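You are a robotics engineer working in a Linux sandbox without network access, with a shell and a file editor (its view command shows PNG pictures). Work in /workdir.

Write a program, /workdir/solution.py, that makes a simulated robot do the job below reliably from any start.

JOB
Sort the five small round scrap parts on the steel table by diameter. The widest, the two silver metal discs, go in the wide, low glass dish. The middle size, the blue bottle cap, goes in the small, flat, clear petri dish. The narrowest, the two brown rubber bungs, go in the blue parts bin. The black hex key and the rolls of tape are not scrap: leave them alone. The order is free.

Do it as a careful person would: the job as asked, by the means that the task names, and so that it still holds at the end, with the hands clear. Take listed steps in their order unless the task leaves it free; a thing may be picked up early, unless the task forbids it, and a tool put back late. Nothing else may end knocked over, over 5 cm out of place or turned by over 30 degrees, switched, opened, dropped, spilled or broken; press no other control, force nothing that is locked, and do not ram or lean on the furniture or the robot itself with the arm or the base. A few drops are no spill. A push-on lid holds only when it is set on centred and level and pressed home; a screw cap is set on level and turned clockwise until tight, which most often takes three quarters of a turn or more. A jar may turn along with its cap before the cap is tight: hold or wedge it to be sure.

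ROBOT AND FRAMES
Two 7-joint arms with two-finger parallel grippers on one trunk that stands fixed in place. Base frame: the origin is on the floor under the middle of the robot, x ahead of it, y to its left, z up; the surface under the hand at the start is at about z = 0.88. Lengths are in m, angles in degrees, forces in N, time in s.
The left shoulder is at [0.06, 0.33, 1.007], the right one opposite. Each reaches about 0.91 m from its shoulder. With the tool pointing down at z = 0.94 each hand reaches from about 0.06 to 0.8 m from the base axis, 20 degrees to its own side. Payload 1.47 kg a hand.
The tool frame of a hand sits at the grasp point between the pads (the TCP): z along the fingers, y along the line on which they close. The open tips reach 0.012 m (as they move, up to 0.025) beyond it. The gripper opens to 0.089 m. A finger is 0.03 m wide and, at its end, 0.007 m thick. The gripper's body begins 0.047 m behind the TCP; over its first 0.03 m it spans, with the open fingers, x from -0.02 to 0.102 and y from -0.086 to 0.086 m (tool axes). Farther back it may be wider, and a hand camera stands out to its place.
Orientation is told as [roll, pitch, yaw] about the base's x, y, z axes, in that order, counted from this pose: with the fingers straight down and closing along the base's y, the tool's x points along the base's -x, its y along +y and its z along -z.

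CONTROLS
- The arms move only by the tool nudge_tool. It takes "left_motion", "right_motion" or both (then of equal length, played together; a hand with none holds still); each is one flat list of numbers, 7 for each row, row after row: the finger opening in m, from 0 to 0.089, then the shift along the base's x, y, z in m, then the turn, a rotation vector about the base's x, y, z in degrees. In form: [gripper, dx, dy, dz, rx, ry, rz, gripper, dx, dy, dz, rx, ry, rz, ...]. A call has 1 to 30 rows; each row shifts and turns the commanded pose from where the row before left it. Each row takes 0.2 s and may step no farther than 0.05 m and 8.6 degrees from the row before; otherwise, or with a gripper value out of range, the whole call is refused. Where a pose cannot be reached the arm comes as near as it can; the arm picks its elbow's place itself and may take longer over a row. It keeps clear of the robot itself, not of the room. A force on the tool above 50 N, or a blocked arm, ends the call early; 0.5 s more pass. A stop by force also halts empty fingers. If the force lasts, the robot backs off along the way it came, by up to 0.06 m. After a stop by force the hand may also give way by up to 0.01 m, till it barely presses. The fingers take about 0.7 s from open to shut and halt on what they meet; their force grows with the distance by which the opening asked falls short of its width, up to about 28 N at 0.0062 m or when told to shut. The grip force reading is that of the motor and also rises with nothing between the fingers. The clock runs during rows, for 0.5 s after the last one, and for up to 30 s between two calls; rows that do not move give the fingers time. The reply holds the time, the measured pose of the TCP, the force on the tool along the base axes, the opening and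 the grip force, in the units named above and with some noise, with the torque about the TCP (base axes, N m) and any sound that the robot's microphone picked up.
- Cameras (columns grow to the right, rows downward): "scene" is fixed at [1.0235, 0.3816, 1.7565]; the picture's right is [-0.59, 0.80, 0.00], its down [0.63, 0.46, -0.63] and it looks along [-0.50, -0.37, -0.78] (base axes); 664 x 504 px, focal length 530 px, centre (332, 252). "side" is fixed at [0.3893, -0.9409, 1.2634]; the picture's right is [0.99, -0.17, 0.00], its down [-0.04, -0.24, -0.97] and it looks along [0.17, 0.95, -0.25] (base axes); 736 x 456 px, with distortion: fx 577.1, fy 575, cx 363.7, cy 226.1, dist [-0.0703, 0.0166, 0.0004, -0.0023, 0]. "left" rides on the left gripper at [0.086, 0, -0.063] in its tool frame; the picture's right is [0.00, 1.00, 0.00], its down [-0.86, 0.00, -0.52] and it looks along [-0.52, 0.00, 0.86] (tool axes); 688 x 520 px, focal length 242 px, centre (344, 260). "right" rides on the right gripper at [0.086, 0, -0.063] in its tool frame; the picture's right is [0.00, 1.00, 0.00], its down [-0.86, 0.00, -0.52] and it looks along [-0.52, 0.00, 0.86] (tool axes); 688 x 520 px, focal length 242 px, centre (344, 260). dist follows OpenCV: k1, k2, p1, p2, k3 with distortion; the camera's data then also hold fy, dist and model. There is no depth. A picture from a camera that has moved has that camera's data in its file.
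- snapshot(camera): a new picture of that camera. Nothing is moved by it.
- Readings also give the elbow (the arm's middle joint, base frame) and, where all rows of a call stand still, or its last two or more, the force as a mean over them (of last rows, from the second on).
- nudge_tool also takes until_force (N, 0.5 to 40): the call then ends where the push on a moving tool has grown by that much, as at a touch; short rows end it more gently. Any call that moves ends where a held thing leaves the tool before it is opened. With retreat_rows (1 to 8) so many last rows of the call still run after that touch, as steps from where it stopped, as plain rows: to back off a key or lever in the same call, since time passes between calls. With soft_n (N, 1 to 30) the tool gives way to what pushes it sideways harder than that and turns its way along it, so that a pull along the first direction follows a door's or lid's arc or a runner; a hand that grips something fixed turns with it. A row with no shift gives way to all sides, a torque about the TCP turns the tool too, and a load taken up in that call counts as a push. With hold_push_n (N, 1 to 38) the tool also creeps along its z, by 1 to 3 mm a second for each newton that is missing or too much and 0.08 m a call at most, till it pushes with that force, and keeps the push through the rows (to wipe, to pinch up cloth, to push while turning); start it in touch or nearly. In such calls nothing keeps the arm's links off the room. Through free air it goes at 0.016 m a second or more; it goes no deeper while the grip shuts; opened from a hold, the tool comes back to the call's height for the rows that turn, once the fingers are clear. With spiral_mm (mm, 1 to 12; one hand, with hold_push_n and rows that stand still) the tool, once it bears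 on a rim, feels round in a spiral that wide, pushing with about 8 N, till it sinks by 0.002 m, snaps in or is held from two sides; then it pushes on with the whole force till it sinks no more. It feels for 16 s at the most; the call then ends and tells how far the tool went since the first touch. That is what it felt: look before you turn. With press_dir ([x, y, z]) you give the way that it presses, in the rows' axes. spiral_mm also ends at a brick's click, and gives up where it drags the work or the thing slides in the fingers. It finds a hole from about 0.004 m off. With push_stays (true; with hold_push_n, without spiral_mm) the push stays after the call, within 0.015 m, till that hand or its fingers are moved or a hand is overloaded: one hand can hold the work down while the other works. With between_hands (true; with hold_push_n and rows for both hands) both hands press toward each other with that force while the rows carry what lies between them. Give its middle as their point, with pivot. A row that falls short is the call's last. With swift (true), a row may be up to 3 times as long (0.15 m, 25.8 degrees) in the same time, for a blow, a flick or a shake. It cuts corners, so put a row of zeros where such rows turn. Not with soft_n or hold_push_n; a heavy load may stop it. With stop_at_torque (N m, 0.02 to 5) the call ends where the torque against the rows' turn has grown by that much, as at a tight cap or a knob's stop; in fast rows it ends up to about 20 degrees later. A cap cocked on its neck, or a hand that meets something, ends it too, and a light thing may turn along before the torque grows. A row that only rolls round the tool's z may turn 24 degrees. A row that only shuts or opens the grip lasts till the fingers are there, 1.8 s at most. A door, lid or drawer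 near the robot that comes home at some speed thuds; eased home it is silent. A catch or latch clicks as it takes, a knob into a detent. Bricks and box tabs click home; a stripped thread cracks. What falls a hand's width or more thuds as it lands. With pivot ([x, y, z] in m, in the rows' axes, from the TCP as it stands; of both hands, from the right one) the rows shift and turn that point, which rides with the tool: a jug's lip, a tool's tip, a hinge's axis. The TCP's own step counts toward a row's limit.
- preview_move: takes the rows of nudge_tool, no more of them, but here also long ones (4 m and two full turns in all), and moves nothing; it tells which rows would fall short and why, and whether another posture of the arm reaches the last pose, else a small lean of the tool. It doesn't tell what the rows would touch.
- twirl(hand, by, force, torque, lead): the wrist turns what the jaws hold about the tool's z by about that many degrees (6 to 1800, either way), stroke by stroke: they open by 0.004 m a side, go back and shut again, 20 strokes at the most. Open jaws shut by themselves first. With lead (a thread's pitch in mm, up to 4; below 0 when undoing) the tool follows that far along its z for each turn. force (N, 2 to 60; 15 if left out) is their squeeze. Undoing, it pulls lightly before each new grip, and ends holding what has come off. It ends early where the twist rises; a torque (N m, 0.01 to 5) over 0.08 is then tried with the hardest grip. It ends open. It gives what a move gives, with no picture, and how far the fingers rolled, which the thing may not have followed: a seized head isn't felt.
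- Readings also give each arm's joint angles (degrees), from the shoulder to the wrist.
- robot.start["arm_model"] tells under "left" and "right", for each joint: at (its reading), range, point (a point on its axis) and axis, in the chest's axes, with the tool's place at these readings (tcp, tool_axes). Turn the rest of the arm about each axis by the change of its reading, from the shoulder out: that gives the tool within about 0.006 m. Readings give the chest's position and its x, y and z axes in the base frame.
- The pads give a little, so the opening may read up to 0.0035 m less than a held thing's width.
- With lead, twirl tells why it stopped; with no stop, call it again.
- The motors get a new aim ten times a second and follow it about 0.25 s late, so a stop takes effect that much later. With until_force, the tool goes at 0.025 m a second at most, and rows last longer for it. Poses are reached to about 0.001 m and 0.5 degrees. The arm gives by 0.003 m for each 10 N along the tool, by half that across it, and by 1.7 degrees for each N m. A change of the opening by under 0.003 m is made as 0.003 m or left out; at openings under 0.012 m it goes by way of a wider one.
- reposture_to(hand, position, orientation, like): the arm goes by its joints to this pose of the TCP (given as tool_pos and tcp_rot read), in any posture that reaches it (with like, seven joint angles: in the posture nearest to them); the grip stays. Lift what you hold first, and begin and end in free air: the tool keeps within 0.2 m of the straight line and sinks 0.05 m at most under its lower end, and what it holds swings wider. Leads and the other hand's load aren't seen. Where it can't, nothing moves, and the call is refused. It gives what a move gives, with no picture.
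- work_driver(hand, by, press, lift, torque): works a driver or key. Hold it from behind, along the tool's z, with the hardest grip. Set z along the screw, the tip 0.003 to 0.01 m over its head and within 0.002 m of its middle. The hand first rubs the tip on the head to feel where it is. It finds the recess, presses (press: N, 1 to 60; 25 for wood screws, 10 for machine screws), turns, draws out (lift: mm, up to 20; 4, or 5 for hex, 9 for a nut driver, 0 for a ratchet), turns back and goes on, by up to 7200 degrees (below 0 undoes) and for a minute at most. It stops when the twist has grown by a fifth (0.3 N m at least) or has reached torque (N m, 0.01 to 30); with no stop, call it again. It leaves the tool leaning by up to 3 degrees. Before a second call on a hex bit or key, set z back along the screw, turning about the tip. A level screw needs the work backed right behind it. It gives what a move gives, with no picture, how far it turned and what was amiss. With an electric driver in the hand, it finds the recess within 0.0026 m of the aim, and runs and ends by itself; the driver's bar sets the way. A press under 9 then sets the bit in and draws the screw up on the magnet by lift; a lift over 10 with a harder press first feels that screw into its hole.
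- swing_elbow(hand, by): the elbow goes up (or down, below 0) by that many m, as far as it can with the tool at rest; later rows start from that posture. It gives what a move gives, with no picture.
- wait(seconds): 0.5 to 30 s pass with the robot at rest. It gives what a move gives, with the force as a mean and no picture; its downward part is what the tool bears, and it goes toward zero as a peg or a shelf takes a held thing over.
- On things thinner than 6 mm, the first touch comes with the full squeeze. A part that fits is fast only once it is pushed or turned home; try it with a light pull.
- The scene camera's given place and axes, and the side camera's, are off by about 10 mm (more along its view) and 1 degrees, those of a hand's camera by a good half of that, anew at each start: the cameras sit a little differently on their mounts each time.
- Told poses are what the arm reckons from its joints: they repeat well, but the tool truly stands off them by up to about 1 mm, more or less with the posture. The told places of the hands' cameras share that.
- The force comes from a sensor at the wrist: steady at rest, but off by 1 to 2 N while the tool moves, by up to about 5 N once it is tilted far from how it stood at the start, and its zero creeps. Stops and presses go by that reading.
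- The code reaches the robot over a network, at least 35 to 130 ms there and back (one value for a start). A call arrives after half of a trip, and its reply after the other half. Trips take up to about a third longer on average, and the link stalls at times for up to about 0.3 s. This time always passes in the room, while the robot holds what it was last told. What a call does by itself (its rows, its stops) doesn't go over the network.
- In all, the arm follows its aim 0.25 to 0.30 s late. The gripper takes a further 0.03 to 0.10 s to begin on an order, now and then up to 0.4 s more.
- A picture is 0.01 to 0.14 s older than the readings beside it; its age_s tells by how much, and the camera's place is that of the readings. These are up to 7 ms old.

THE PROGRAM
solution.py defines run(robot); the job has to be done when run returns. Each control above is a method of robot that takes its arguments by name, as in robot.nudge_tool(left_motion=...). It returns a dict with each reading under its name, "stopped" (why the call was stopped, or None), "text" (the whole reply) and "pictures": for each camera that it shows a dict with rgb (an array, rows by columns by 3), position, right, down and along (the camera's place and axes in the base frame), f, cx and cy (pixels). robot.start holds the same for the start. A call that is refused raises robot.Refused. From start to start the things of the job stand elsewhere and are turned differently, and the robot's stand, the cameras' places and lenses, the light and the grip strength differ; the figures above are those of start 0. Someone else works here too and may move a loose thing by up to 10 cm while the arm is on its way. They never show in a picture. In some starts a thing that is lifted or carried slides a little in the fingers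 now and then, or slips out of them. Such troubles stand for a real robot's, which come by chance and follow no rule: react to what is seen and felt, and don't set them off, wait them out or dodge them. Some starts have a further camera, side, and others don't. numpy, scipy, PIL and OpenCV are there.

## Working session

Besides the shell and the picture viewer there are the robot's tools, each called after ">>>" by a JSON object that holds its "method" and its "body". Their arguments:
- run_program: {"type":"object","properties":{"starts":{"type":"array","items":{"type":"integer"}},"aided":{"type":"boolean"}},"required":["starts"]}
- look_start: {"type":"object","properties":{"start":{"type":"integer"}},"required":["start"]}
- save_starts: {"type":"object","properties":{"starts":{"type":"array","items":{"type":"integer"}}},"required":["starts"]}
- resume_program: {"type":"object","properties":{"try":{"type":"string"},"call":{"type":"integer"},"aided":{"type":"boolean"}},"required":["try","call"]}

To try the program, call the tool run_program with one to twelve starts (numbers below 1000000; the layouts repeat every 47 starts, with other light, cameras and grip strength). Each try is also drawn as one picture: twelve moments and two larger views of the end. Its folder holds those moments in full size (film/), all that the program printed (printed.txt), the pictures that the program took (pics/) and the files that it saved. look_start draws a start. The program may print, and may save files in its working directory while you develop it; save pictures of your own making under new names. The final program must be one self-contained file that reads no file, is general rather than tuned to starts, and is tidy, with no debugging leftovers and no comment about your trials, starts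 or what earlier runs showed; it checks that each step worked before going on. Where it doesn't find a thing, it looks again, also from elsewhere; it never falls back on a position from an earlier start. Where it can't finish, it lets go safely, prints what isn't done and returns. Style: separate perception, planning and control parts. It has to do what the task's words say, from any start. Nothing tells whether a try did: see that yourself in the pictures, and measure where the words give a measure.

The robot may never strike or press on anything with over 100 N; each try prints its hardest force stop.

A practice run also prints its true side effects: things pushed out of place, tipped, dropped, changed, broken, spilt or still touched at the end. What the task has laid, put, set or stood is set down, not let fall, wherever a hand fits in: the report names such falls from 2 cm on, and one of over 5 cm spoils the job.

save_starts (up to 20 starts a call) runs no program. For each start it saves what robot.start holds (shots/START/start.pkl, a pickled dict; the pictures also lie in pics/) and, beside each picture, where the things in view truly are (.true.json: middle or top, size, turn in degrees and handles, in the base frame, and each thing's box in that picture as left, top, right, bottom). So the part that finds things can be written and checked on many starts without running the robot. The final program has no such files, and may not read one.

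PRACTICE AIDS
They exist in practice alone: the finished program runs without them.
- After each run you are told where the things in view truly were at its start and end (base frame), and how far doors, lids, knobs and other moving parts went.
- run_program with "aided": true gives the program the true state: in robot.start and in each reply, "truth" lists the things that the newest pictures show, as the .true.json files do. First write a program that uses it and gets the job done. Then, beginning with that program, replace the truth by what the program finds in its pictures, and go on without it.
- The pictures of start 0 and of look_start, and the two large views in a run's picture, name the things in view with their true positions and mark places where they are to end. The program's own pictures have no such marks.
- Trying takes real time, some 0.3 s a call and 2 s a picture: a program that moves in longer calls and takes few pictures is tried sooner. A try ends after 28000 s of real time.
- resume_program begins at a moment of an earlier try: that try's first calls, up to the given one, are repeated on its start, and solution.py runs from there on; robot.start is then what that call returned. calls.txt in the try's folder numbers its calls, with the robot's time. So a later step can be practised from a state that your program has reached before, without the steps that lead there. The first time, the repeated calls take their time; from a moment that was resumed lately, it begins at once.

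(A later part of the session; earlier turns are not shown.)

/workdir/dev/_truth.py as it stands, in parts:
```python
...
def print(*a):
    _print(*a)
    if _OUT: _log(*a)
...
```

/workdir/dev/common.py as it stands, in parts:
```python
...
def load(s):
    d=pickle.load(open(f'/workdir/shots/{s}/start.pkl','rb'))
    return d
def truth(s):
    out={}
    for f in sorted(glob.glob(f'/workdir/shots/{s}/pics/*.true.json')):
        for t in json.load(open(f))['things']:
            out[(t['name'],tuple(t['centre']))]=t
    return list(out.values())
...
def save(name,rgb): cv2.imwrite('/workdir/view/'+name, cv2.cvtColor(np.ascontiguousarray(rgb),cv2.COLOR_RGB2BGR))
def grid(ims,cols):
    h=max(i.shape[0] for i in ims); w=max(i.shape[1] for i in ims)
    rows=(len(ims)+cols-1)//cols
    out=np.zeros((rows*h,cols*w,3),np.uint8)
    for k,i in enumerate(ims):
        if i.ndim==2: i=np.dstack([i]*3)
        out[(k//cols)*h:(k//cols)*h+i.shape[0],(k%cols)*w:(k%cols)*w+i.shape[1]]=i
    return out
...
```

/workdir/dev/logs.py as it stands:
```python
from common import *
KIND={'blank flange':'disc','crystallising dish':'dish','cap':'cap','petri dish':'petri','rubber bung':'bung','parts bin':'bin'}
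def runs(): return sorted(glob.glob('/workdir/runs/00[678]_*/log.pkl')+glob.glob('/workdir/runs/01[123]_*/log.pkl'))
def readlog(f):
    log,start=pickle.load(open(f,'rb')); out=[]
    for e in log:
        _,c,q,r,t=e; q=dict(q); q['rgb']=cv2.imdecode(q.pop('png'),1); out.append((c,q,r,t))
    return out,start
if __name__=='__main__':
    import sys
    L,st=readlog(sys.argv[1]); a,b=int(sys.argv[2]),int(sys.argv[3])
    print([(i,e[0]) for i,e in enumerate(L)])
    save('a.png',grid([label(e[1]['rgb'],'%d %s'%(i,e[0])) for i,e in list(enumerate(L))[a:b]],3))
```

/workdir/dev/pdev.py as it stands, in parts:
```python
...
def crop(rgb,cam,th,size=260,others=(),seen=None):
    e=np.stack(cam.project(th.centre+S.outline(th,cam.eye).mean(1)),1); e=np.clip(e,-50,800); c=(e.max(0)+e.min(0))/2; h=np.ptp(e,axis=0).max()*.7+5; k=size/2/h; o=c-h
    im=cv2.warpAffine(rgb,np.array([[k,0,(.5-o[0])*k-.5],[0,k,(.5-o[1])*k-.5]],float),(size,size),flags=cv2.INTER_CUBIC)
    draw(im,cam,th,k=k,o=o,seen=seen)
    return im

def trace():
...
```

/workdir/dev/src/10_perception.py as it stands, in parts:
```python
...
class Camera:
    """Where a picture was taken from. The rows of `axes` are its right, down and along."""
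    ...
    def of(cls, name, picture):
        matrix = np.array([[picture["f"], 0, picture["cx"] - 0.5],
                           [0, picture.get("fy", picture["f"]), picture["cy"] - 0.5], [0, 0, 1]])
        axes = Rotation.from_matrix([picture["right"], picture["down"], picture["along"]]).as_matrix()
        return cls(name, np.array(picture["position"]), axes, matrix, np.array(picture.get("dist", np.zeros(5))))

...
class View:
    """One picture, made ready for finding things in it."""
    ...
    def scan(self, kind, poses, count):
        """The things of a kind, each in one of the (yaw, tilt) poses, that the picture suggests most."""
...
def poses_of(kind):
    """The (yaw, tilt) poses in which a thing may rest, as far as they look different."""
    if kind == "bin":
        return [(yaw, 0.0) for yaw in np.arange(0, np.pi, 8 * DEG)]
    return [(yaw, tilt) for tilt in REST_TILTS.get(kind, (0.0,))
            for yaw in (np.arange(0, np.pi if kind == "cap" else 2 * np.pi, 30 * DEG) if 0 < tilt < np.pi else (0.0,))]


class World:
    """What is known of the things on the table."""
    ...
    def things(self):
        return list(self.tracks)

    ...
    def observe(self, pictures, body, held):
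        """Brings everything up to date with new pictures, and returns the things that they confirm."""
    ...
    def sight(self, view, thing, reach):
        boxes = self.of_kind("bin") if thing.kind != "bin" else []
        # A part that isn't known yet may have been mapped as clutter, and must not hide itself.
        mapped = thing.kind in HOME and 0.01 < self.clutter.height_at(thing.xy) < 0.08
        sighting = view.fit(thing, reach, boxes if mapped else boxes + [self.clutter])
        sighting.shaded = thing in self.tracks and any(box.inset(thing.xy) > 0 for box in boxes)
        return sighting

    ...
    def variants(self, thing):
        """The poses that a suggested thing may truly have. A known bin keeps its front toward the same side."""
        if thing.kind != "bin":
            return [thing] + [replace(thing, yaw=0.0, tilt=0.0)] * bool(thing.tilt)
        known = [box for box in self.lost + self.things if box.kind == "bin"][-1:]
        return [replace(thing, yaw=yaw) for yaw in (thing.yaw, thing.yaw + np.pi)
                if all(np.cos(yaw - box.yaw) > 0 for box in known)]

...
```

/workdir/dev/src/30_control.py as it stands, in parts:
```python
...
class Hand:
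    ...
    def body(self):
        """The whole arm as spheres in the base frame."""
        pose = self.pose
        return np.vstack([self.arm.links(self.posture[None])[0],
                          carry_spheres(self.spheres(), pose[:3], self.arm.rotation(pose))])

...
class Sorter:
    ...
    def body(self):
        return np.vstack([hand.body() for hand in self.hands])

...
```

>>> {"method": "run_program", "body": {"starts": [35,36,37,38,39,40,41,42,43,44,45,46]}}

```text
start 35: the program ran to its end; ended at 233 s after 119 calls; force stops 0; side effects: none; picture: runs/020_start35/film.png
truly, at the start (base frame, m): blank flange middle [0.651, 0.156, 0.89], turned -45.0 degrees; crystallising dish middle [0.491, 0.038, 0.922], turned -45.0 degrees; blank flange middle [0.894, 0.025, 0.89], turned -27.0 degrees; cap middle [0.453, -0.156, 0.893], turned -45.0 degrees; petri dish middle [0.489, -0.274, 0.887], turned -106.0 degrees; rubber bung middle [0.586, -0.343, 0.895], turned 126.0 degrees; parts bin middle [0.76, -0.151, 0.942], turned -134.0 degrees; rubber bung middle [0.472, -0.409, 0.895], turned 101.0 degrees; grey spray bottle trigger middle [0.553, 0.478, 1.135], turned to -0.0 degrees (shut 0.0, open 20.0); grey spray bottle middle [0.536, 0.502, 1.035], turned -55.0 degrees; lab wipes box middle [0.475, 0.327, 1.051], turned -56.0 degrees; large glass jar middle [0.511, 0.714, 0.885], turned -45.0 degrees
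truly, at the end (base frame, m): blank flange middle [0.472, 0.052, 0.894], turned -103.0 degrees; crystallising dish middle [0.491, 0.038, 0.922], turned -45.0 degrees; blank flange middle [0.539, 0.051, 0.894], turned 3.0 degrees; cap middle [0.49, -0.274, 0.897], turned -46.0 degrees; petri dish middle [0.49, -0.275, 0.887], turned -106.0 degrees; rubber bung middle [0.779, -0.12, 0.899], turned 153.0 degrees; parts bin middle [0.76, -0.151, 0.942], turned -134.0 degrees; rubber bung middle [0.758, -0.171, 0.899], turned -26.0 degrees; grey spray bottle trigger middle [0.553, 0.478, 1.135], turned to -0.0 degrees (shut 0.0, open 20.0); lab wipes box middle [0.475, 0.327, 1.051], turned -56.0 degrees; grey spray bottle middle [0.536, 0.502, 1.035], turned -55.0 degrees
truly, parts that move: grey spray bottle trigger turns from 0 (shut) to 20 (open) degrees: -0 at the start, -0 to -0 on the way, -0 at the end
All five parts are sorted.

start 36: the program ran to its end; ended at 203 s after 103 calls; force stops 0; side effects: none; picture: runs/020_start36/film.png
truly, at the start (base frame, m): blank flange middle [0.65, 0.227, 0.89], turned -45.0 degrees; crystallising dish middle [0.433, 0.145, 0.922], turned -134.0 degrees; blank flange middle [0.865, 0.18, 0.89], turned -54.0 degrees; cap middle [0.453, -0.085, 0.893], turned -45.0 degrees; petri dish middle [0.518, -0.418, 0.887], turned 47.0 degrees; rubber bung middle [0.489, -0.025, 0.895], turned 59.0 degrees; parts bin middle [0.826, -0.138, 0.942], turned -17.0 degrees; rubber bung middle [0.576, -0.346, 0.895], turned 36.0 degrees; lab wipes box middle [0.474, 0.398, 1.051], turned -56.0 degrees
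truly, at the end (base frame, m): blank flange middle [0.442, 0.182, 0.894], turned -106.0 degrees; crystallising dish middle [0.433, 0.145, 0.922], turned -134.0 degrees; blank flange middle [0.455, 0.102, 0.894], turned -107.0 degrees; cap middle [0.519, -0.417, 0.897], turned -88.0 degrees; petri dish middle [0.519, -0.418, 0.887], turned 47.0 degrees; rubber bung middle [0.821, -0.181, 0.899], turned -168.0 degrees; parts bin middle [0.826, -0.138, 0.942], turned -17.0 degrees; rubber bung middle [0.877, -0.114, 0.899], turned 32.0 degrees; grey spray bottle trigger middle [0.552, 0.549, 1.135], turned to -0.0 degrees (shut 0.0, open 20.0); lab wipes box middle [0.474, 0.398, 1.051], turned -56.0 degrees
truly, parts that move: grey spray bottle trigger turns from 0 (shut) to 20 (open) degrees: -0 at the start, -0 to -0 on the way, -0 at the end; yellow spray bottle trigger turns from 0 (shut) to 20 (open) degrees: -0 at the start, -0 to -0 on the way, -0 at the end
All five parts are sorted.

start 37: the program ran to its end; ended at 253 s after 129 calls; force stops 0; side effects: none; picture: runs/020_start37/film.png
truly, at the start (base frame, m): blank flange middle [0.721, 0.226, 0.89], turned -45.0 degrees; crystallising dish middle [0.562, 0.109, 0.922], turned -45.0 degrees; blank flange middle [0.793, 0.167, 0.89], turned -132.0 degrees; cap middle [0.523, -0.085, 0.893], turned -45.0 degrees; petri dish middle [0.543, -0.209, 0.887], turned -1.0 degrees; rubber bung middle [0.649, -0.13, 0.895], turned -172.0 degrees; parts bin middle [0.856, -0.067, 0.942], turned 55.0 degrees; rubber bung middle [0.61, -0.492, 0.895], turned 40.0 degrees
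truly, at the end (base frame, m): blank flange middle [0.574, 0.144, 0.894], turned -61.0 degrees; crystallising dish middle [0.562, 0.109, 0.922], turned -45.0 degrees; blank flange middle [0.604, 0.08, 0.894], turned -156.0 degrees; cap middle [0.544, -0.209, 0.897], turned -52.0 degrees; petri dish middle [0.543, -0.21, 0.887], turned -1.0 degrees; rubber bung middle [0.886, -0.081, 0.899], turned 152.0 degrees; parts bin middle [0.854, -0.069, 0.942], turned 54.0 degrees; rubber bung middle [0.847, -0.074, 0.899], turned 37.0 degrees; lab wipes box middle [0.545, 0.398, 1.051], turned -56.0 degrees; grey spray bottle trigger middle [0.623, 0.549, 1.135], turned to -0.0 degrees (shut 0.0, open 20.0)
truly, parts that move: grey spray bottle trigger turns from 0 (shut) to 20 (open) degrees: -0 at the start, -0 to -0 on the way, -0 at the end; yellow spray bottle trigger turns from 0 (shut) to 20 (open) degrees: -0 at the start, -0 to -0 on the way, -0 at the end
All five parts are sorted.

start 38: the program ran to its end; ended at 277 s after 142 calls; force stops 0; side effects: none; picture: runs/020_start38/film.png
truly, at the start (base frame, m): blank flange middle [0.651, 0.297, 0.89], turned -45.0 degrees; crystallising dish middle [0.414, 0.23, 0.922], turned 136.0 degrees; blank flange middle [0.665, 0.17, 0.89], turned -45.0 degrees; cap middle [0.453, -0.014, 0.893], turned -45.0 degrees; petri dish middle [0.502, -0.194, 0.887], turned 25.0 degrees; rubber bung middle [0.515, -0.042, 0.895], turned -135.0 degrees; parts bin middle [0.889, 0.036, 0.942], turned -57.0 degrees; rubber bung middle [0.491, -0.325, 0.895], turned 121.0 degrees; yellow spray bottle trigger middle [0.673, -0.647, 1.185], turned to -0.0 degrees (shut 0.0, open 20.0); lab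 wipes box middle [0.475, 0.468, 1.051], turned -56.0 degrees; masking tape roll middle [0.7, -0.255, 0.904], turned -45.0 degrees; yellow spray bottle middle [0.644, -0.642, 1.06], turned -10.0 degrees
truly, at the end (base frame, m): blank flange middle [0.421, 0.192, 0.894], turned -99.0 degrees; crystallising dish middle [0.414, 0.23, 0.922], turned 136.0 degrees; blank flange middle [0.389, 0.251, 0.894], turned -58.0 degrees; cap middle [0.503, -0.193, 0.897], turned -53.0 degrees; petri dish middle [0.502, -0.194, 0.887], turned 25.0 degrees; rubber bung middle [0.909, 0.007, 0.899], turned 125.0 degrees; parts bin middle [0.887, 0.034, 0.942], turned -58.0 degrees; rubber bung middle [0.877, 0.064, 0.899], turned -153.0 degrees; lab wipes box middle [0.475, 0.468, 1.051], turned -56.0 degrees; grey spray bottle trigger middle [0.553, 0.62, 1.135], turned to -0.0 degrees (shut 0.0, open 20.0); yellow spray bottle trigger middle [0.673, -0.647, 1.185], turned to -0.0 degrees (shut 0.0, open 20.0)
truly, parts that move: yellow spray bottle trigger turns from 0 (shut) to 20 (open) degrees: -0 at the start, -0 to -0 on the way, -0 at the end; grey spray bottle trigger turns from 0 (shut) to 20 (open) degrees: -0 at the start, -0 to -0 on the way, -0 at the end
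Trouble: the disc slipped out of the fingers.
All five parts are sorted.

start 39: the program ran to its end; ended at 221 s after 118 calls; force stops 0; side effects: none; picture: runs/020_start39/film.png
truly, at the start (base frame, m): blank flange middle [0.65, 0.227, 0.89], turned -45.0 degrees; crystallising dish middle [0.491, 0.109, 0.922], turned -45.0 degrees; blank flange middle [0.682, 0.079, 0.89], turned 117.0 degrees; cap middle [0.453, -0.085, 0.893], turned -45.0 degrees; petri dish middle [0.475, -0.264, 0.887], turned -112.0 degrees; rubber bung middle [0.381, 0.002, 0.895], turned -78.0 degrees; parts bin middle [0.823, -0.039, 0.942], turned -131.0 degrees; rubber bung middle [0.79, -0.265, 0.895], turned 4.0 degrees; lab wipes box middle [0.474, 0.398, 1.051], turned -56.0 degrees
truly, at the end (base frame, m): blank flange middle [0.493, 0.148, 0.894], turned -115.0 degrees; crystallising dish middle [0.491, 0.109, 0.922], turned -45.0 degrees; blank flange middle [0.516, 0.079, 0.894], turned 84.0 degrees; cap middle [0.477, -0.264, 0.897], turned -51.0 degrees; petri dish middle [0.476, -0.265, 0.887], turned -112.0 degrees; rubber bung middle [0.859, -0.036, 0.899], turned 123.0 degrees; parts bin middle [0.823, -0.039, 0.942], turned -131.0 degrees; rubber bung middle [0.813, -0.005, 0.899], turned -152.0 degrees; grey spray bottle trigger middle [0.552, 0.549, 1.135], turned to -0.0 degrees (shut 0.0, open 20.0); lab wipes box middle [0.474, 0.398, 1.051], turned -56.0 degrees
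truly, parts that move: grey spray bottle trigger turns from 0 (shut) to 20 (open) degrees: -0 at the start, -0 to -0 on the way, -0 at the end
Trouble: the fingers closed to 0 mm on the disc.
Trouble: the bung slipped out of the fingers.
All five parts are sorted.

start 40: the program ran to its end; ended at 238 s after 119 calls; force stops 0; side effects: none; picture: runs/020_start40/film.png
truly, at the start (base frame, m): blank flange middle [0.77, -0.15, 0.89], turned -90.0 degrees; crystallising dish middle [0.535, -0.07, 0.922], turned 87.0 degrees; blank flange middle [0.604, -0.258, 0.89], turned 151.0 degrees; cap middle [0.41, -0.23, 0.893], turned -90.0 degrees; petri dish middle [0.237, -0.471, 0.887], turned -11.0 degrees; rubber bung middle [0.612, -0.394, 0.895], turned -53.0 degrees; parts bin middle [0.815, -0.5, 0.942], turned 145.0 degrees; rubber bung middle [0.289, -0.34, 0.895], turned -79.0 degrees; masking tape roll middle [0.415, -0.575, 0.904], turned -90.0 degrees
truly, at the end (base frame, m): blank flange middle [0.578, -0.085, 0.894], turned -126.0 degrees; crystallising dish middle [0.535, -0.07, 0.922], turned 87.0 degrees; blank flange middle [0.51, -0.071, 0.894], turned 177.0 degrees; cap middle [0.239, -0.471, 0.897], turned -99.0 degrees; petri dish middle [0.237, -0.471, 0.887], turned -11.0 degrees; rubber bung middle [0.864, -0.447, 0.899], turned 85.0 degrees; parts bin middle [0.815, -0.5, 0.942], turned 145.0 degrees; rubber bung middle [0.849, -0.507, 0.899], turned -42.0 degrees
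truly, parts that move: yellow spray bottle trigger turns from 0 (shut) to 20 (open) degrees: -0 at the start, -0 to -0 on the way, -0 at the end; grey spray bottle trigger turns from 0 (shut) to 20 (open) degrees: -0 at the start, -0 to -0 on the way, -0 at the end
Trouble: the fingers closed to 0 mm on the disc.
All five parts are sorted.

start 41: the program ran to its end; ended at 273 s after 138 calls; force stops 0; side effects: none; picture: runs/020_start41/film.png
truly, at the start (base frame, m): blank flange middle [0.651, 0.297, 0.89], turned -45.0 degrees; crystallising dish middle [0.476, 0.194, 0.922], turned -46.0 degrees; blank flange middle [0.678, 0.206, 0.89], turned -49.0 degrees; cap middle [0.453, -0.014, 0.893], turned -45.0 degrees; petri dish middle [0.53, -0.115, 0.887], turned -112.0 degrees; rubber bung middle [0.666, -0.038, 0.895], turned 174.0 degrees; parts bin middle [0.898, 0.076, 0.942], turned 166.0 degrees; rubber bung middle [0.646, -0.403, 0.895], turned 29.0 degrees; lab wipes box middle [0.475, 0.468, 1.051], turned -56.0 degrees
truly, at the end (base frame, m): blank flange middle [0.445, 0.165, 0.894], turned 27.0 degrees; crystallising dish middle [0.476, 0.194, 0.922], turned -46.0 degrees; blank flange middle [0.509, 0.197, 0.894], turned -56.0 degrees; cap middle [0.532, -0.116, 0.897], turned -60.0 degrees; petri dish middle [0.53, -0.115, 0.887], turned -112.0 degrees; rubber bung middle [0.929, 0.109, 0.899], turned 125.0 degrees; parts bin middle [0.898, 0.08, 0.942], turned 167.0 degrees; rubber bung middle [0.856, 0.116, 0.899], turned 142.0 degrees; lab wipes box middle [0.475, 0.468, 1.051], turned -56.0 degrees; grey spray bottle trigger middle [0.553, 0.62, 1.135], turned to -0.0 degrees (shut 0.0, open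 20.0); yellow spray bottle trigger middle [0.673, -0.647, 1.185], turned to -0.0 degrees (shut 0.0, open 20.0)
truly, parts that move: grey spray bottle trigger turns from 0 (shut) to 20 (open) degrees: -0 at the start, -0 to -0 on the way, -0 at the end; yellow spray bottle trigger turns from 0 (shut) to 20 (open) degrees: -0 at the start, -0 to -0 on the way, -0 at the end
All five parts are sorted.

start 42: the program ran to its end; ended at 1016 s after 499 calls; force stops 0; side effects: none; picture: runs/020_start42/film.png
truly, at the start (base frame, m): blank flange middle [0.615, 0.262, 0.89], turned -45.0 degrees; crystallising dish middle [0.456, 0.145, 0.922], turned -45.0 degrees; blank flange middle [0.588, 0.043, 0.89], turned -156.0 degrees; cap middle [0.417, -0.049, 0.893], turned -45.0 degrees; petri dish middle [0.473, -0.353, 0.887], turned -103.0 degrees; rubber bung middle [0.513, -0.142, 0.895], turned -155.0 degrees; parts bin middle [0.783, -0.102, 0.942], turned 51.0 degrees; rubber bung middle [0.452, -0.228, 0.895], turned 164.0 degrees; lab wipes box middle [0.439, 0.433, 1.051], turned -56.0 degrees
truly, at the end (base frame, m): blank flange middle [0.453, 0.192, 0.894], turned -54.0 degrees; crystallising dish middle [0.456, 0.145, 0.922], turned -45.0 degrees; blank flange middle [0.469, 0.122, 0.894], turned -153.0 degrees; cap middle [0.474, -0.353, 0.897], turned -96.0 degrees; petri dish middle [0.474, -0.353, 0.887], turned -103.0 degrees; rubber bung middle [0.817, -0.085, 0.899], turned 165.0 degrees; parts bin middle [0.783, -0.102, 0.942], turned 51.0 degrees; rubber bung middle [0.87, -0.121, 0.899], turned 153.0 degrees; grey spray bottle trigger middle [0.517, 0.585, 1.135], turned to -0.0 degrees (shut 0.0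, open 20.0); lab wipes box middle [0.439, 0.433, 1.051], turned -56.0 degrees; yellow spray bottle trigger middle [0.637, -0.682, 1.185], turned to -0.0 degrees (shut 0.0, open 20.0)
truly, parts that move: grey spray bottle trigger turns from 0 (shut) to 20 (open) degrees: -0 at the start, -0 to -0 on the way, -0 at the end; yellow spray bottle trigger turns from 0 (shut) to 20 (open) degrees: -0 at the start, -0 to -0 on the way, -0 at the end
Trouble: the bin can't be seen.
Trouble: the bin can't be seen.
Trouble: the bin can't be seen.
Trouble: the bin can't be seen.
Trouble: the bin can't be seen.
All five parts are sorted.

start 43: the program ran to its end; ended at 192 s after 102 calls; force stops 0; side effects: none; picture: runs/020_start43/film.png
truly, at the start (base frame, m): blank flange middle [0.65, 0.227, 0.89], turned -45.0 degrees; crystallising dish middle [0.55, 0.088, 0.922], turned 137.0 degrees; blank flange middle [0.825, 0.229, 0.89], turned -23.0 degrees; cap middle [0.453, -0.085, 0.893], turned -45.0 degrees; petri dish middle [0.545, -0.196, 0.887], turned 37.0 degrees; rubber bung middle [0.436, -0.176, 0.895], turned 177.0 degrees; parts bin middle [0.717, -0.035, 0.942], turned -41.0 degrees; rubber bung middle [0.685, -0.461, 0.895], turned -137.0 degrees; lab wipes box middle [0.474, 0.398, 1.051], turned -56.0 degrees
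truly, at the end (base frame, m): blank flange middle [0.563, 0.123, 0.894], turned -70.0 degrees; crystallising dish middle [0.55, 0.088, 0.922], turned 137.0 degrees; blank flange middle [0.592, 0.063, 0.894], turned -72.0 degrees; cap middle [0.548, -0.197, 0.897], turned -46.0 degrees; petri dish middle [0.546, -0.196, 0.887], turned 37.0 degrees; rubber bung middle [0.751, -0.046, 0.899], turned 112.0 degrees; parts bin middle [0.717, -0.035, 0.942], turned -41.0 degrees; rubber bung middle [0.685, -0.041, 0.899], turned 26.0 degrees; grey spray bottle trigger middle [0.552, 0.549, 1.135], turned to -0.0 degrees (shut 0.0, open 20.0); lab wipes box middle [0.474, 0.398, 1.051], turned -56.0 degrees
truly, parts that move: grey spray bottle trigger turns from 0 (shut) to 20 (open) degrees: -0 at the start, -0 to -0 on the way, -0 at the end; yellow spray bottle trigger turns from 0 (shut) to 20 (open) degrees: -0 at the start, -0 to -0 on the way, -0 at the end
All five parts are sorted.

start 44: the program ran to its end; ended at 381 s after 200 calls; force stops 0; side effects: none; picture: runs/020_start44/film.png
truly, at the start (base frame, m): blank flange middle [0.721, 0.227, 0.89], turned -45.0 degrees; crystallising dish middle [0.562, 0.109, 0.922], turned -45.0 degrees; blank flange middle [0.781, 0.142, 0.89], turned -105.0 degrees; cap middle [0.523, -0.085, 0.893], turned -45.0 degrees; petri dish middle [0.563, -0.246, 0.887], turned 67.0 degrees; rubber bung middle [0.711, -0.188, 0.895], turned -81.0 degrees; parts bin middle [0.91, -0.071, 0.942], turned -77.0 degrees; rubber bung middle [0.658, -0.439, 0.895], turned -4.0 degrees
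truly, at the end (base frame, m): blank flange middle [0.545, 0.123, 0.894], turned -66.0 degrees; crystallising dish middle [0.562, 0.109, 0.922], turned -45.0 degrees; blank flange middle [0.579, 0.064, 0.894], turned -150.0 degrees; cap middle [0.563, -0.246, 0.897], turned -63.0 degrees; petri dish middle [0.563, -0.246, 0.887], turned 67.0 degrees; rubber bung middle [0.904, -0.092, 0.899], turned -90.0 degrees; parts bin middle [0.908, -0.072, 0.942], turned -77.0 degrees; rubber bung middle [0.871, -0.055, 0.899], turned 115.0 degrees; lab wipes box middle [0.545, 0.398, 1.051], turned -56.0 degrees; grey spray bottle trigger middle [0.623, 0.549, 1.135], turned to -0.0 degrees (shut 0.0, open 20.0)
truly, parts that move: grey spray bottle trigger turns from 0 (shut) to 20 (open) degrees: -0 at the start, -0 to -0 on the way, -0 at the end; yellow spray bottle trigger turns from 0 (shut) to 20 (open) degrees: -0 at the start, -0 to -0 on the way, -0 at the end
Trouble: the disc slipped out of the fingers.
Trouble: the disc slipped out of the fingers.
Trouble: the bung slipped out of the fingers.
Trouble: the bung slipped out of the fingers.
All five parts are sorted.

start 45: the program ran to its end; ended at 285 s after 158 calls; force stops 0; side effects: none; picture: runs/020_start45/film.png
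truly, at the start (base frame, m): blank flange middle [0.615, 0.262, 0.89], turned -45.0 degrees; crystallising dish middle [0.456, 0.145, 0.922], turned -45.0 degrees; blank flange middle [0.788, 0.146, 0.89], turned -148.0 degrees; cap middle [0.417, -0.049, 0.893], turned -45.0 degrees; petri dish middle [0.441, -0.17, 0.887], turned -50.0 degrees; rubber bung middle [0.516, -0.035, 0.895], turned -45.0 degrees; parts bin middle [0.657, 0.0, 0.942], turned 53.0 degrees; rubber bung middle [0.463, -0.368, 0.895], turned -36.0 degrees; lab wipes box middle [0.439, 0.433, 1.051], turned -56.0 degrees
truly, at the end (base frame, m): blank flange middle [0.471, 0.179, 0.894], turned -126.0 degrees; crystallising dish middle [0.456, 0.145, 0.922], turned -45.0 degrees; blank flange middle [0.464, 0.108, 0.894], turned 141.0 degrees; cap middle [0.441, -0.17, 0.897], turned -60.0 degrees; petri dish middle [0.441, -0.17, 0.887], turned -50.0 degrees; rubber bung middle [0.677, -0.032, 0.899], turned 164.0 degrees; parts bin middle [0.657, 0.0, 0.942], turned 53.0 degrees; rubber bung middle [0.68, 0.024, 0.899], turned 0.0 degrees; grey spray bottle trigger middle [0.517, 0.585, 1.135], turned to -0.0 degrees (shut 0.0, open 20.0); lab wipes box middle [0.439, 0.433, 1.051], turned -56.0 degrees
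truly, parts that move: grey spray bottle trigger turns from 0 (shut) to 20 (open) degrees: -0 at the start, -0 to -0 on the way, -0 at the end; yellow spray bottle trigger turns from 0 (shut) to 20 (open) degrees: -0 at the start, -0 to -0 on the way, -0 at the end
Trouble: the disc slipped out of the fingers.
Trouble: the disc slipped out of the fingers.
All five parts are sorted.

start 46: the program ran to its end; ended at 297 s after 148 calls; force stops 0; side effects: none; picture: runs/020_start46/film.png
truly, at the start (base frame, m): blank flange middle [0.65, 0.227, 0.89], turned -45.0 degrees; crystallising dish middle [0.439, 0.12, 0.922], turned -38.0 degrees; blank flange middle [0.584, 0.013, 0.89], turned 124.0 degrees; cap middle [0.453, -0.085, 0.893], turned -45.0 degrees; petri dish middle [0.501, -0.224, 0.887], turned -54.0 degrees; rubber bung middle [0.629, -0.219, 0.895], turned -143.0 degrees; parts bin middle [0.841, -0.06, 0.942], turned -147.0 degrees; rubber bung middle [0.586, -0.493, 0.895], turned 43.0 degrees; lab wipes box middle [0.474, 0.398, 1.051], turned -56.0 degrees
truly, at the end (base frame, m): blank flange middle [0.471, 0.087, 0.894], turned -133.0 degrees; crystallising dish middle [0.439, 0.12, 0.922], turned -38.0 degrees; blank flange middle [0.452, 0.155, 0.894], turned 56.0 degrees; cap middle [0.503, -0.224, 0.897], turned -50.0 degrees; petri dish middle [0.502, -0.224, 0.887], turned -54.0 degrees; rubber bung middle [0.825, -0.03, 0.899], turned -103.0 degrees; parts bin middle [0.837, -0.06, 0.942], turned -147.0 degrees; rubber bung middle [0.865, -0.077, 0.899], turned -88.0 degrees; grey spray bottle trigger middle [0.552, 0.549, 1.135], turned to -0.0 degrees (shut 0.0, open 20.0); lab wipes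 box middle [0.474, 0.398, 1.051], turned -56.0 degrees
truly, parts that move: grey spray bottle trigger turns from 0 (shut) to 20 (open) degrees: -0 at the start, -0 to -0 on the way, -0 at the end; yellow spray bottle trigger turns from 0 (shut) to 20 (open) degrees: -0 at the start, -0 to -0 on the way, -0 at the end
Trouble: the left arm has no free way there.
All five parts are sorted.
```

View /workdir/runs/020_start42/film.png

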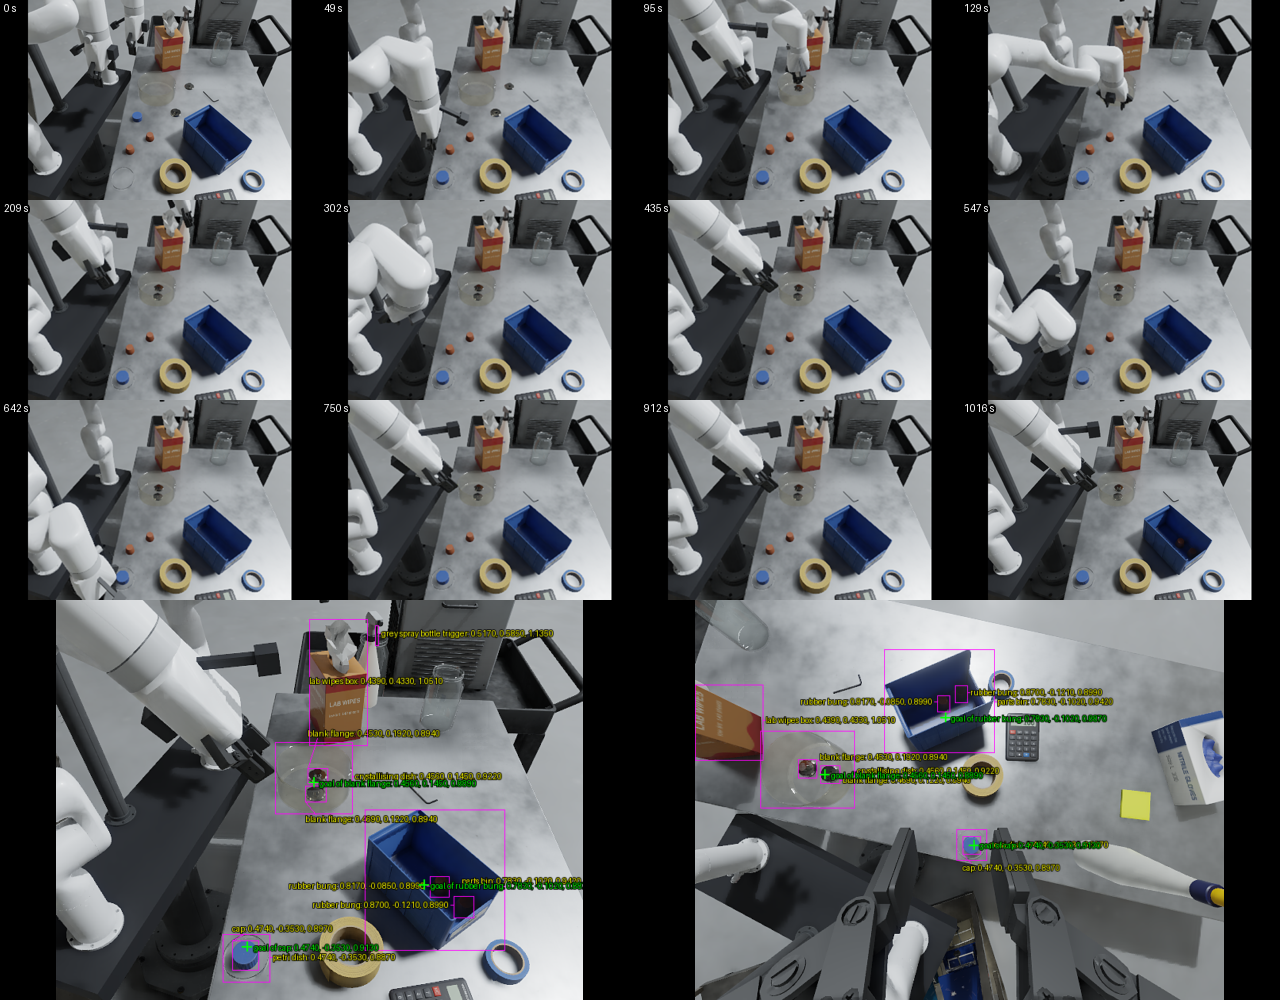

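```bash
cd /workdir/runs/020_start42; ls; ls pics | head -30; ls pics | wc -l; head -30 calls.txt | cut -c1-150; cp /workdir/solution.py /workdir/dev/solution_v020.py; cd /workdir/dev; rm -rf src_bak6; cp -r src src_bak6; cat rp.py common.py; cat p4.py
```

```text
calls.txt
film
film.png
pics
printed.txt
solution.py
000_left.json
000_left.png
000_right.json
000_right.png
000_scene.json
000_scene.png
000_side.json
000_side.png
005_scene.json
005_scene.png
006_right.json
006_right.png
007_left.json
007_left.png
008_side.json
008_side.png
013_right.json
013_right.png
021_right.json
021_right.png
028_right.json
028_right.png
036_left.json
036_left.png
045_left.json
045_left.png
053_left.json
053_left.png
058_left.json
058_left.png
328
1 11.4 s nudge_tool
2 16.8 s nudge_tool
3 16.9 s snapshot
4 16.9 s snapshot
5 17.0 s snapshot
6 17.1 s snapshot
7 24.1 s nudge_tool
8 25.9 s nudge_tool
9 26.8 s nudge_tool
10 27.0 s snapshot
11 30.6 s nudge_tool
12 32.1 s nudge_tool
13 32.9 s nudge_tool
14 34.3 s nudge_tool
15 37.0 s nudge_tool
16 37.0 s snapshot
17 40.5 s nudge_tool
18 42.6 s nudge_tool
19 43.5 s nudge_tool
20 44.5 s nudge_tool
21 45.9 s nudge_tool
22 45.9 s snapshot
23 48.9 s nudge_tool
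24 50.7 s nudge_tool
25 53.5 s nudge_tool
26 55.3 s nudge_tool
27 56.4 s nudge_tool
28 56.5 s snapshot
29 60.1 s nudge_tool
30 61.3 s nudge_tool
# exact replay of a recorded try through the current code, up to a call
from pdev import *
class Stop(Exception): pass
class Replay:
    class Refused(Exception): pass
    def __init__(s,run,upto):
        s.L,st=readlog('/workdir/runs/%s/log.pkl'%run); s.calls,_=pickle.load(open('/workdir/runs/%s/calls.pkl'%run,'rb')); s.n=0; s.upto=upto
        s.start=dict(st); s.start['pictures']={e[0]:e[1] for e in s.L[:s.calls[0][3]]}
    def __getattr__(s,name):
        def g(**k):
            if s.n>=s.upto: raise Stop()
            nm,kk,r,i=s.calls[s.n]; s.n+=1
            if nm!=name: print('diverged at',s.n,nm,name); raise Stop()
            r=dict(r)
            if nm=='snapshot': r['pictures']={s.L[i][0]:s.L[i][1]}
            return r
        return g
def state(run,upto):
    r=Replay(run,upto); s=S.Sorter(r)
    try: s.work()
    except Stop: pass
    return s,r
import pickle, json, glob, os, numpy as np, cv2
def load(s):
    d=pickle.load(open(f'/workdir/shots/{s}/start.pkl','rb'))
    return d
def truth(s):
    out={}
    for f in sorted(glob.glob(f'/workdir/shots/{s}/pics/*.true.json')):
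        for t in json.load(open(f))['things']:
            out[(t['name'],tuple(t['centre']))]=t
    return list(out.values())
def starts(): return sorted(int(x) for x in os.listdir('/workdir/shots'))
def save(name,rgb): cv2.imwrite('/workdir/view/'+name, cv2.cvtColor(np.ascontiguousarray(rgb),cv2.COLOR_RGB2BGR))
def grid(ims,cols):
    h=max(i.shape[0] for i in ims); w=max(i.shape[1] for i in ims)
    rows=(len(ims)+cols-1)//cols
    out=np.zeros((rows*h,cols*w,3),np.uint8)
    for k,i in enumerate(ims):
        if i.ndim==2: i=np.dstack([i]*3)
        out[(k//cols)*h:(k//cols)*h+i.shape[0],(k%cols)*w:(k%cols)*w+i.shape[1]]=i
    return out
def label(im,t,p=(5,20),s=.6):
    im=np.ascontiguousarray(im).copy()
    cv2.putText(im,t,p,cv2.FONT_HERSHEY_SIMPLEX,s,(0,0,0),3); cv2.putText(im,t,p,cv2.FONT_HERSHEY_SIMPLEX,s,(255,255,0),1); return im
def proj(p,X):
    d=np.asarray(X,float)-p['position']; z=d@p['along']; x=(d@p['right'])/z; y=(d@p['down'])/z
    if 'dist' in p:
        k1,k2,p1,p2,k3=p['dist']; r2=x*x+y*y; s=1+k1*r2+k2*r2*r2+k3*r2**3
        x,y=x*s+2*p1*x*y+p2*(r2+2*x*x),y*s+p1*(r2+2*y*y)+2*p2*x*y
    return np.stack([p['cx']+p['f']*x,p['cy']+p.get('fy',p['f'])*y],-1)
def rect(p,o,ex,ey,xr,yr,res,g=0.02):
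    xs=np.arange(xr[0],xr[1],res); ys=np.arange(yr[0],yr[1],res)
    X=np.asarray(o)+xs[None,:,None]*np.asarray(ex)+ys[:,None,None]*np.asarray(ey)
    uv=(proj(p,X)-.5).astype(np.float32); im=cv2.remap(p['rgb'],uv[...,0],uv[...,1],cv2.INTER_CUBIC)
    if g:
        o2=im.copy()
        for x in np.arange(np.ceil(xr[0]/g),xr[1]/g)*g: u=int(round((x-xr[0])/res)); cv2.line(o2,(u,0),(u,im.shape[0]),(0,255,0),1)
        for y in np.arange(np.ceil(yr[0]/g),yr[1]/g)*g: v=int(round((y-yr[0])/res)); cv2.line(o2,(0,v),(im.shape[1],v),(0,255,0),1)
        im=cv2.addWeighted(im,.7,o2,.3,0)
        for x in np.arange(np.ceil(xr[0]/g),xr[1]/g)*g: im=label(im,'%d'%round(x*100),(int((x-xr[0])/res)-6,12),.4)
        for y in np.arange(np.ceil(yr[0]/g),yr[1]/g)*g: im=label(im,'%d'%round(y*100),(0,int((y-yr[0])/res)+4),.4)
    return im
# replay: world estimates against the truth
from pcal import *
def compare(w,T):
    TH=things(T); errs=[]; bad=[]
    for t in TH:
        c=[x for x in w.of_kind(t.kind) if np.linalg.norm(x.xy-t.xy)<.025]
        if not c: bad.append('MISS %s%s'%(t.kind,t.xy)); continue
        errs.append(np.linalg.norm(c[0].xy-t.xy)*1e3)
        if t.kind=='bin' and abs(S.wrap(c[0].yaw-t.yaw))>.05: bad.append('YAW %.0f'%np.degrees(S.wrap(c[0].yaw-t.yaw)))
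        if c[0].tilt!=t.tilt: bad.append('TILT %s %.0f'%(t.kind,np.degrees(c[0].tilt)))
    for x in w.things:
        if not any(t.kind==x.kind and np.linalg.norm(x.xy-t.xy)<.025 for t in TH): bad.append('FALSE %s%s'%(x.kind,x.xy))
    return errs,bad
def groups(L):
    i=0
    while i<len(L):
        n=len({e[0] for e in L[:4]}) if L[i][0]=='scene' else 1
        yield i,L[i:i+n]; i+=n
def replay(n,L,st,verbose=False,upto=999,hook=None):
    w=None; known={}; close=[]; msgs=[]; first=[]; t0=time.time(); prev=None
    for i,G in groups(L):
        if i>upto: break
        P={e[0]:e[1] for e in G}; r=G[-1][2]; T=list({(t['name'],tuple(np.round(t['centre'],3))):t for e in G for t in e[3]}.values())
        w=w or S.World(P); held=[KIND[t['name']] for t in T if t['name'] in KIND and t['foot_top_z'][0]>.89]
        w.touched|=set(held)
        if held and prev is not None and not w.held:
            c=[x for x in w.of_kind(held[0]) if not w.at_home(x)]
            if c: w.forget(min(c,key=lambda x:np.linalg.norm(x.xy-prev)))
        if w.held and not held:
            for t in things(T):
                if t.kind==w.held[0] and t.floor>.88 and not any(np.linalg.norm(x.xy-t.xy)<.015 for x in w.of_kind(t.kind)): w.expect(S.Thing(t.kind,t.xy+.002,floor=t.floor))
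        for t in things(T):
            if t.kind=='bin' and w.of_kind('bin') and len(G)>1 and i>7 and np.linalg.norm(t.xy-w.of_kind('bin')[0].xy)>.02: b=w.of_kind('bin')[0]; w.expect_moved(b,t.xy-b.xy+.002,S.wrap(t.yaw-b.yaw)+.02)
        conf=w.observe(P,body(st,r,T),held)
        if len(G)>1:
            e,bad=compare(w,T); first.append('%.0f'%max(e,default=0)); msgs+=['%d:%s'%(i,b) for b in bad]
        else:
            c=G[0][0]; h=S.Hand(R0(st),dict(r),c); p=h.pose; aim=p[:3]+h.arm.rotation(p)[:,2]*(p[2]-.89)/max(-h.arm.rotation(p)[2,2],.5)*.6; prev=aim[:2]
            TH=things(T); tg=[t for t in TH if t.kind==S.HOME[held[0]]] if held else [t for t in TH if t.kind in S.HOME]
            for t in sorted(tg,key=lambda t:np.linalg.norm(t.xy-aim[:2]))[:1]:
                x=[x for x in conf if x.kind==t.kind and np.linalg.norm(x.xy-t.xy)<.025]
                if x: close.append(np.linalg.norm(x[0].xy-t.xy)*1e3)
                else: msgs.append('%d:UNCONF %s'%(i,t.kind))
            msgs+=['%d:%s'%(i,b) for b in compare(w,T)[1] if b.startswith(('YAW','TILT'))]
        if hook: hook(n,i,w,G)
    print(n,'t%.0f'%(time.time()-t0),'overview',*first,'| close',*['%.0f'%c for c in close],'|',*msgs,flush=True)
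    return w
if __name__=='__main__':
    for j,(n,L,st) in enumerate(dataset()):
        if j%2==int(sys.argv[1]) and (n[0]=='s')==(sys.argv[2]=='s'): replay(n,L,st)
```

```bash
cd /workdir/dev; cat pdev.py | head -40; cat par.sh; cat /workdir/runs/020_start42/pics/005_scene.json; cat t8.py | head -30
```

```text
from logs import *; import mk,sys,time
S=mk.module(); np.set_printoptions(precision=3,suppress=True,linewidth=170)
def things(T,all=False):
    out=[]
    for t in T:
        if t['name'] in KIND and t['foot_top_z'][0]<.89:
            k=KIND[t['name']]; x=S.Thing(k,np.array(t['centre'][:2]),np.radians(t['yaw']) if k=='bin' else 0.,floor=.884 if t['foot_top_z'][0]>.882 else .88)
            if t['tilt']>20 and k in S.HOME: x.tilt=min(S.REST_TILTS[k],key=lambda a:abs(a-np.radians(t['tilt']))); x.yaw=np.radians(t['yaw'])
            out.append(x)
    return out
class R0:
    def __init__(s,st): s.start=st
def body(st,r,T=()):
    B=[]
    for side in S.SIDES:
        h=S.Hand(R0(st),dict(r),side); B.append(h.body())
    for t in T or ():
        if t['name'] in KIND and t['foot_top_z'][0]>.89: B.append(np.array([[*t['centre'],t['size'][0]/2+.002]]))
    return np.vstack(B)
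def white(rgb):
    p=rgb.reshape(-1,3)[::7].astype(float); m=p.mean(1); p=p[(m>60)&(p.max(1)<245)]
    return np.median(p/p.mean(1,keepdims=True),axis=0)
def draw(im,cam,th,col=(0,255,0),k=1,o=(0,0),seen=None):
    e=(np.stack(cam.project(th.centre+S.outline(th,cam.eye).mean(1)),1)+.5-o)*k-.5
    for i,p in enumerate(e):
        if np.abs(p).max()<1e4: cv2.circle(im,tuple((p*16).astype(int).tolist()),16,col if seen is None or seen[i] else (255,0,0),-1,cv2.LINE_AA,4)
def crop(rgb,cam,th,size=260,others=(),seen=None):
    e=np.stack(cam.project(th.centre+S.outline(th,cam.eye).mean(1)),1); e=np.clip(e,-50,800); c=(e.max(0)+e.min(0))/2; h=np.ptp(e,axis=0).max()*.7+5; k=size/2/h; o=c-h
    im=cv2.warpAffine(rgb,np.array([[k,0,(.5-o[0])*k-.5],[0,k,(.5-o[1])*k-.5]],float),(size,size),flags=cv2.INTER_CUBIC)
    draw(im,cam,th,k=k,o=o,seen=seen)
    return im

def trace():
    f=S.World.choose
    def g(self,claims,*a):
        r=f(self,claims,*a)
        for c in sorted(claims,key=lambda c:(c.thing.kind,-c.belief)):
            if c.belief>-.1 or c in r or c.thing in self.tracks: print('  *' if any(c is x for x in r) else '   ',c.thing.kind,c.thing.xy,'y%.0f t%.0f'%(np.degrees(c.thing.yaw),np.degrees(c.thing.tilt)),'p%.2f b%.2f'%(c.prior,c.belief),*['%s %.2f/%.1f'%(s.camera.name[:2],s.match,s.weight) for s in c.sightings])
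        print(); return r
    S.World.choose=g
export OMP_NUM_THREADS=1 OPENBLAS_NUM_THREADS=1 OPENCV_FOR_THREADS_NUM=1
f=$1; shift
(python $f 0 "$@" > /tmp/o0 2>&1 & sleep 2; python $f 1 "$@" > /tmp/o1 2>&1; wait); cat /tmp/o0 /tmp/o1
{"position": [0.7098, -0.6694, 1.678], "right": [0.9608, 0.2771, 0.0], "down": [0.1965, -0.6814, -0.705], "along": [-0.1954, 0.6774, -0.7092], "f": 534.9, "cx": 332.0, "cy": 252.0, "age_s": 0.05}from p4 import *
import glob
for j,f in enumerate(sorted(glob.glob('/workdir/runs/015_*/log.pkl'))):
    if j%2==int(sys.argv[1]): replay(f.split('/')[-2],*readlog(f))
```

>>> {"method": "save_starts", "body": {"starts": [35,36,37,38,39,40,41,42,43,44,45,46]}}

```text
shots/35: start.pkl, pics/000_scene.true.json, pics/000_right.true.json, pics/000_left.true.json, pics/000_side.true.json
shots/36: start.pkl, pics/000_scene.true.json, pics/000_right.true.json, pics/000_left.true.json, pics/000_side.true.json
shots/37: start.pkl, pics/000_scene.true.json, pics/000_right.true.json, pics/000_left.true.json, pics/000_side.true.json
shots/38: start.pkl, pics/000_scene.true.json, pics/000_right.true.json, pics/000_left.true.json, pics/000_side.true.json
shots/39: start.pkl, pics/000_scene.true.json, pics/000_right.true.json, pics/000_left.true.json, pics/000_side.true.json
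shots/40: start.pkl, pics/000_scene.true.json, pics/000_right.true.json, pics/000_left.true.json, pics/000_side.true.json
shots/41: start.pkl, pics/000_scene.true.json, pics/000_right.true.json, pics/000_left.true.json, pics/000_side.true.json
shots/42: start.pkl, pics/000_scene.true.json, pics/000_right.true.json, pics/000_left.true.json, pics/000_side.true.json
shots/43: start.pkl, pics/000_scene.true.json, pics/000_right.true.json, pics/000_left.true.json, pics/000_side.true.json
shots/44: start.pkl, pics/000_scene.true.json, pics/000_right.true.json, pics/000_left.true.json, pics/000_side.true.json
shots/45: start.pkl, pics/000_scene.true.json, pics/000_right.true.json, pics/000_left.true.json, pics/000_side.true.json
shots/46: start.pkl, pics/000_scene.true.json, pics/000_right.true.json, pics/000_left.true.json, pics/000_side.true.json
```

```bash
cd /workdir/dev; cat > t16.py <<'E'
from p4 import *
from common import *
st=load(42); T=truth(42); P=st['pictures']; w=S.World(P); B=body(st,st)
box=[t for t in things(T) if t.kind=='bin'][0]; print(box)
views=[S.View(S.Camera.of(n,p),p['rgb'],w.whites[n],B) for n,p in P.items()]
ims=[]
for v in views:
    c=v.scan('bin',S.poses_of('bin'),3)
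    print(v.camera.name,[(t.xy,round(np.degrees(t.yaw))) for t in c])
    for t in c+[box]:
        for var in w.variants(t):
            s=w.sight(v,var,.035); print('    ',s.thing.xy,round(np.degrees(s.thing.yaw)),'m %.2f w %.2f sh %.2f ev %.2f'%(s.match,s.weight,s.share,s.evidence))
    s=w.sight(v,box,.035); ims.append(crop(P[v.camera.name]['rgb'],v.camera,s.thing,330))
    ims.append(crop((np.dstack([v.colours['blue']]*3)*255).astype(np.uint8),v.camera,s.thing,330))
save('a.png',grid(ims,4))
trace(); w.observe(P,B,[])
E
python t16.py 2>&1 | grep -v "disc\|bung\|cap \|petri\|dish"
```

```text
Thing(kind='bin', xy=array([ 0.783, -0.102]), yaw=np.float64(0.8901179185171081), tilt=0.0, floor=0.88)
scene [(array([ 0.777, -0.102]), 176), (array([ 0.774, -0.163]), 24), (array([ 0.752, -0.057]), 8)]
     [ 0.795 -0.091] 172 m 0.11 w 1.00 sh 0.68 ev -0.30
     [ 0.749 -0.11 ] 352 m 0.13 w 1.00 sh 0.68 ev -0.30
     [ 0.769 -0.137] 29 m 0.22 w 1.00 sh 0.96 ev -0.30
     [ 0.773 -0.202] 206 m 0.27 w 1.00 sh 0.93 ev -0.27
     [ 0.723 -0.076] 6 m 0.19 w 1.00 sh 0.80 ev -0.30
     [ 0.725 -0.075] 185 m 0.13 w 1.00 sh 0.69 ev -0.30
     [ 0.781 -0.117] 51 m 0.63 w 1.00 sh 0.94 ev 0.09
     [ 0.78  -0.117] 231 m 0.59 w 1.00 sh 0.91 ev 0.05
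right [(array([ 0.828, -0.066]), 112), (array([ 0.781, -0.124]), 64), (array([ 0.76 , -0.072]), 112)]
     [ 0.813 -0.03 ] 111 m 0.30 w 0.84 sh 0.84 ev -0.20
     [ 0.81 -0.03] 291 m 0.26 w 0.84 sh 0.80 ev -0.24
     [ 0.786 -0.108] 57 m 0.47 w 0.89 sh 0.84 ev -0.06
     [ 0.783 -0.108] 237 m 0.31 w 0.90 sh 0.91 ev -0.20
     [ 0.739 -0.058] 111 m 0.27 w 0.95 sh 0.84 ev -0.26
     [ 0.742 -0.057] 291 m 0.34 w 0.95 sh 0.80 ev -0.19
     [ 0.792 -0.106] 51 m 0.81 w 0.88 sh 0.83 ev 0.24
     [ 0.792 -0.105] 231 m 0.57 w 0.88 sh 0.91 ev 0.03
left [(array([ 0.776, -0.129]), 64), (array([ 0.82 , -0.165]), 80), (array([ 0.82 , -0.098]), 88)]
     [ 0.76  -0.099] 57 m 0.44 w 0.45 sh 0.46 ev -0.05
     [ 0.763 -0.091] 237 m 0.35 w 0.69 sh 0.57 ev -0.13
     [ 0.787 -0.163] 73 m 0.23 w 0.41 sh 0.46 ev -0.12
     [ 0.793 -0.166] 253 m 0.17 w 0.35 sh 0.43 ev -0.11
     [ 0.839 -0.069] 82 m 0.33 w 0.78 sh 0.66 ev -0.17
     [ 0.802 -0.064] 261 m 0.27 w 0.59 sh 0.54 ev -0.16
     [ 0.79 -0.11] 52 m 0.86 w 0.47 sh 0.48 ev 0.15
     [ 0.789 -0.111] 231 m 0.56 w 0.58 sh 0.53 ev 0.01
side [(array([ 0.798, -0.058]), 136), (array([ 0.774, -0.104]), 136), (array([ 0.831, -0.096]), 160)]
     [ 0.77  -0.054] 138 m 0.41 w 0.84 sh 0.75 ev -0.11
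     [ 0.794 -0.028] 317 m 0.40 w 0.89 sh 0.84 ev -0.13
     [ 0.752 -0.074] 137 m 0.25 w 0.81 sh 0.78 ev -0.23
     [ 0.748 -0.081] 319 m 0.14 w 0.81 sh 0.68 ev -0.24
     [ 0.84  -0.112] 158 m 0.19 w 0.83 sh 0.75 ev -0.25
     [ 0.856 -0.067] 338 m 0.20 w 0.89 sh 0.84 ev -0.27
     [ 0.774 -0.116] 51 m 1.01 w 0.69 sh 0.60 ev 0.33
     [ 0.774 -0.117] 231 m 0.86 w 0.69 sh 0.60 ev 0.22
```

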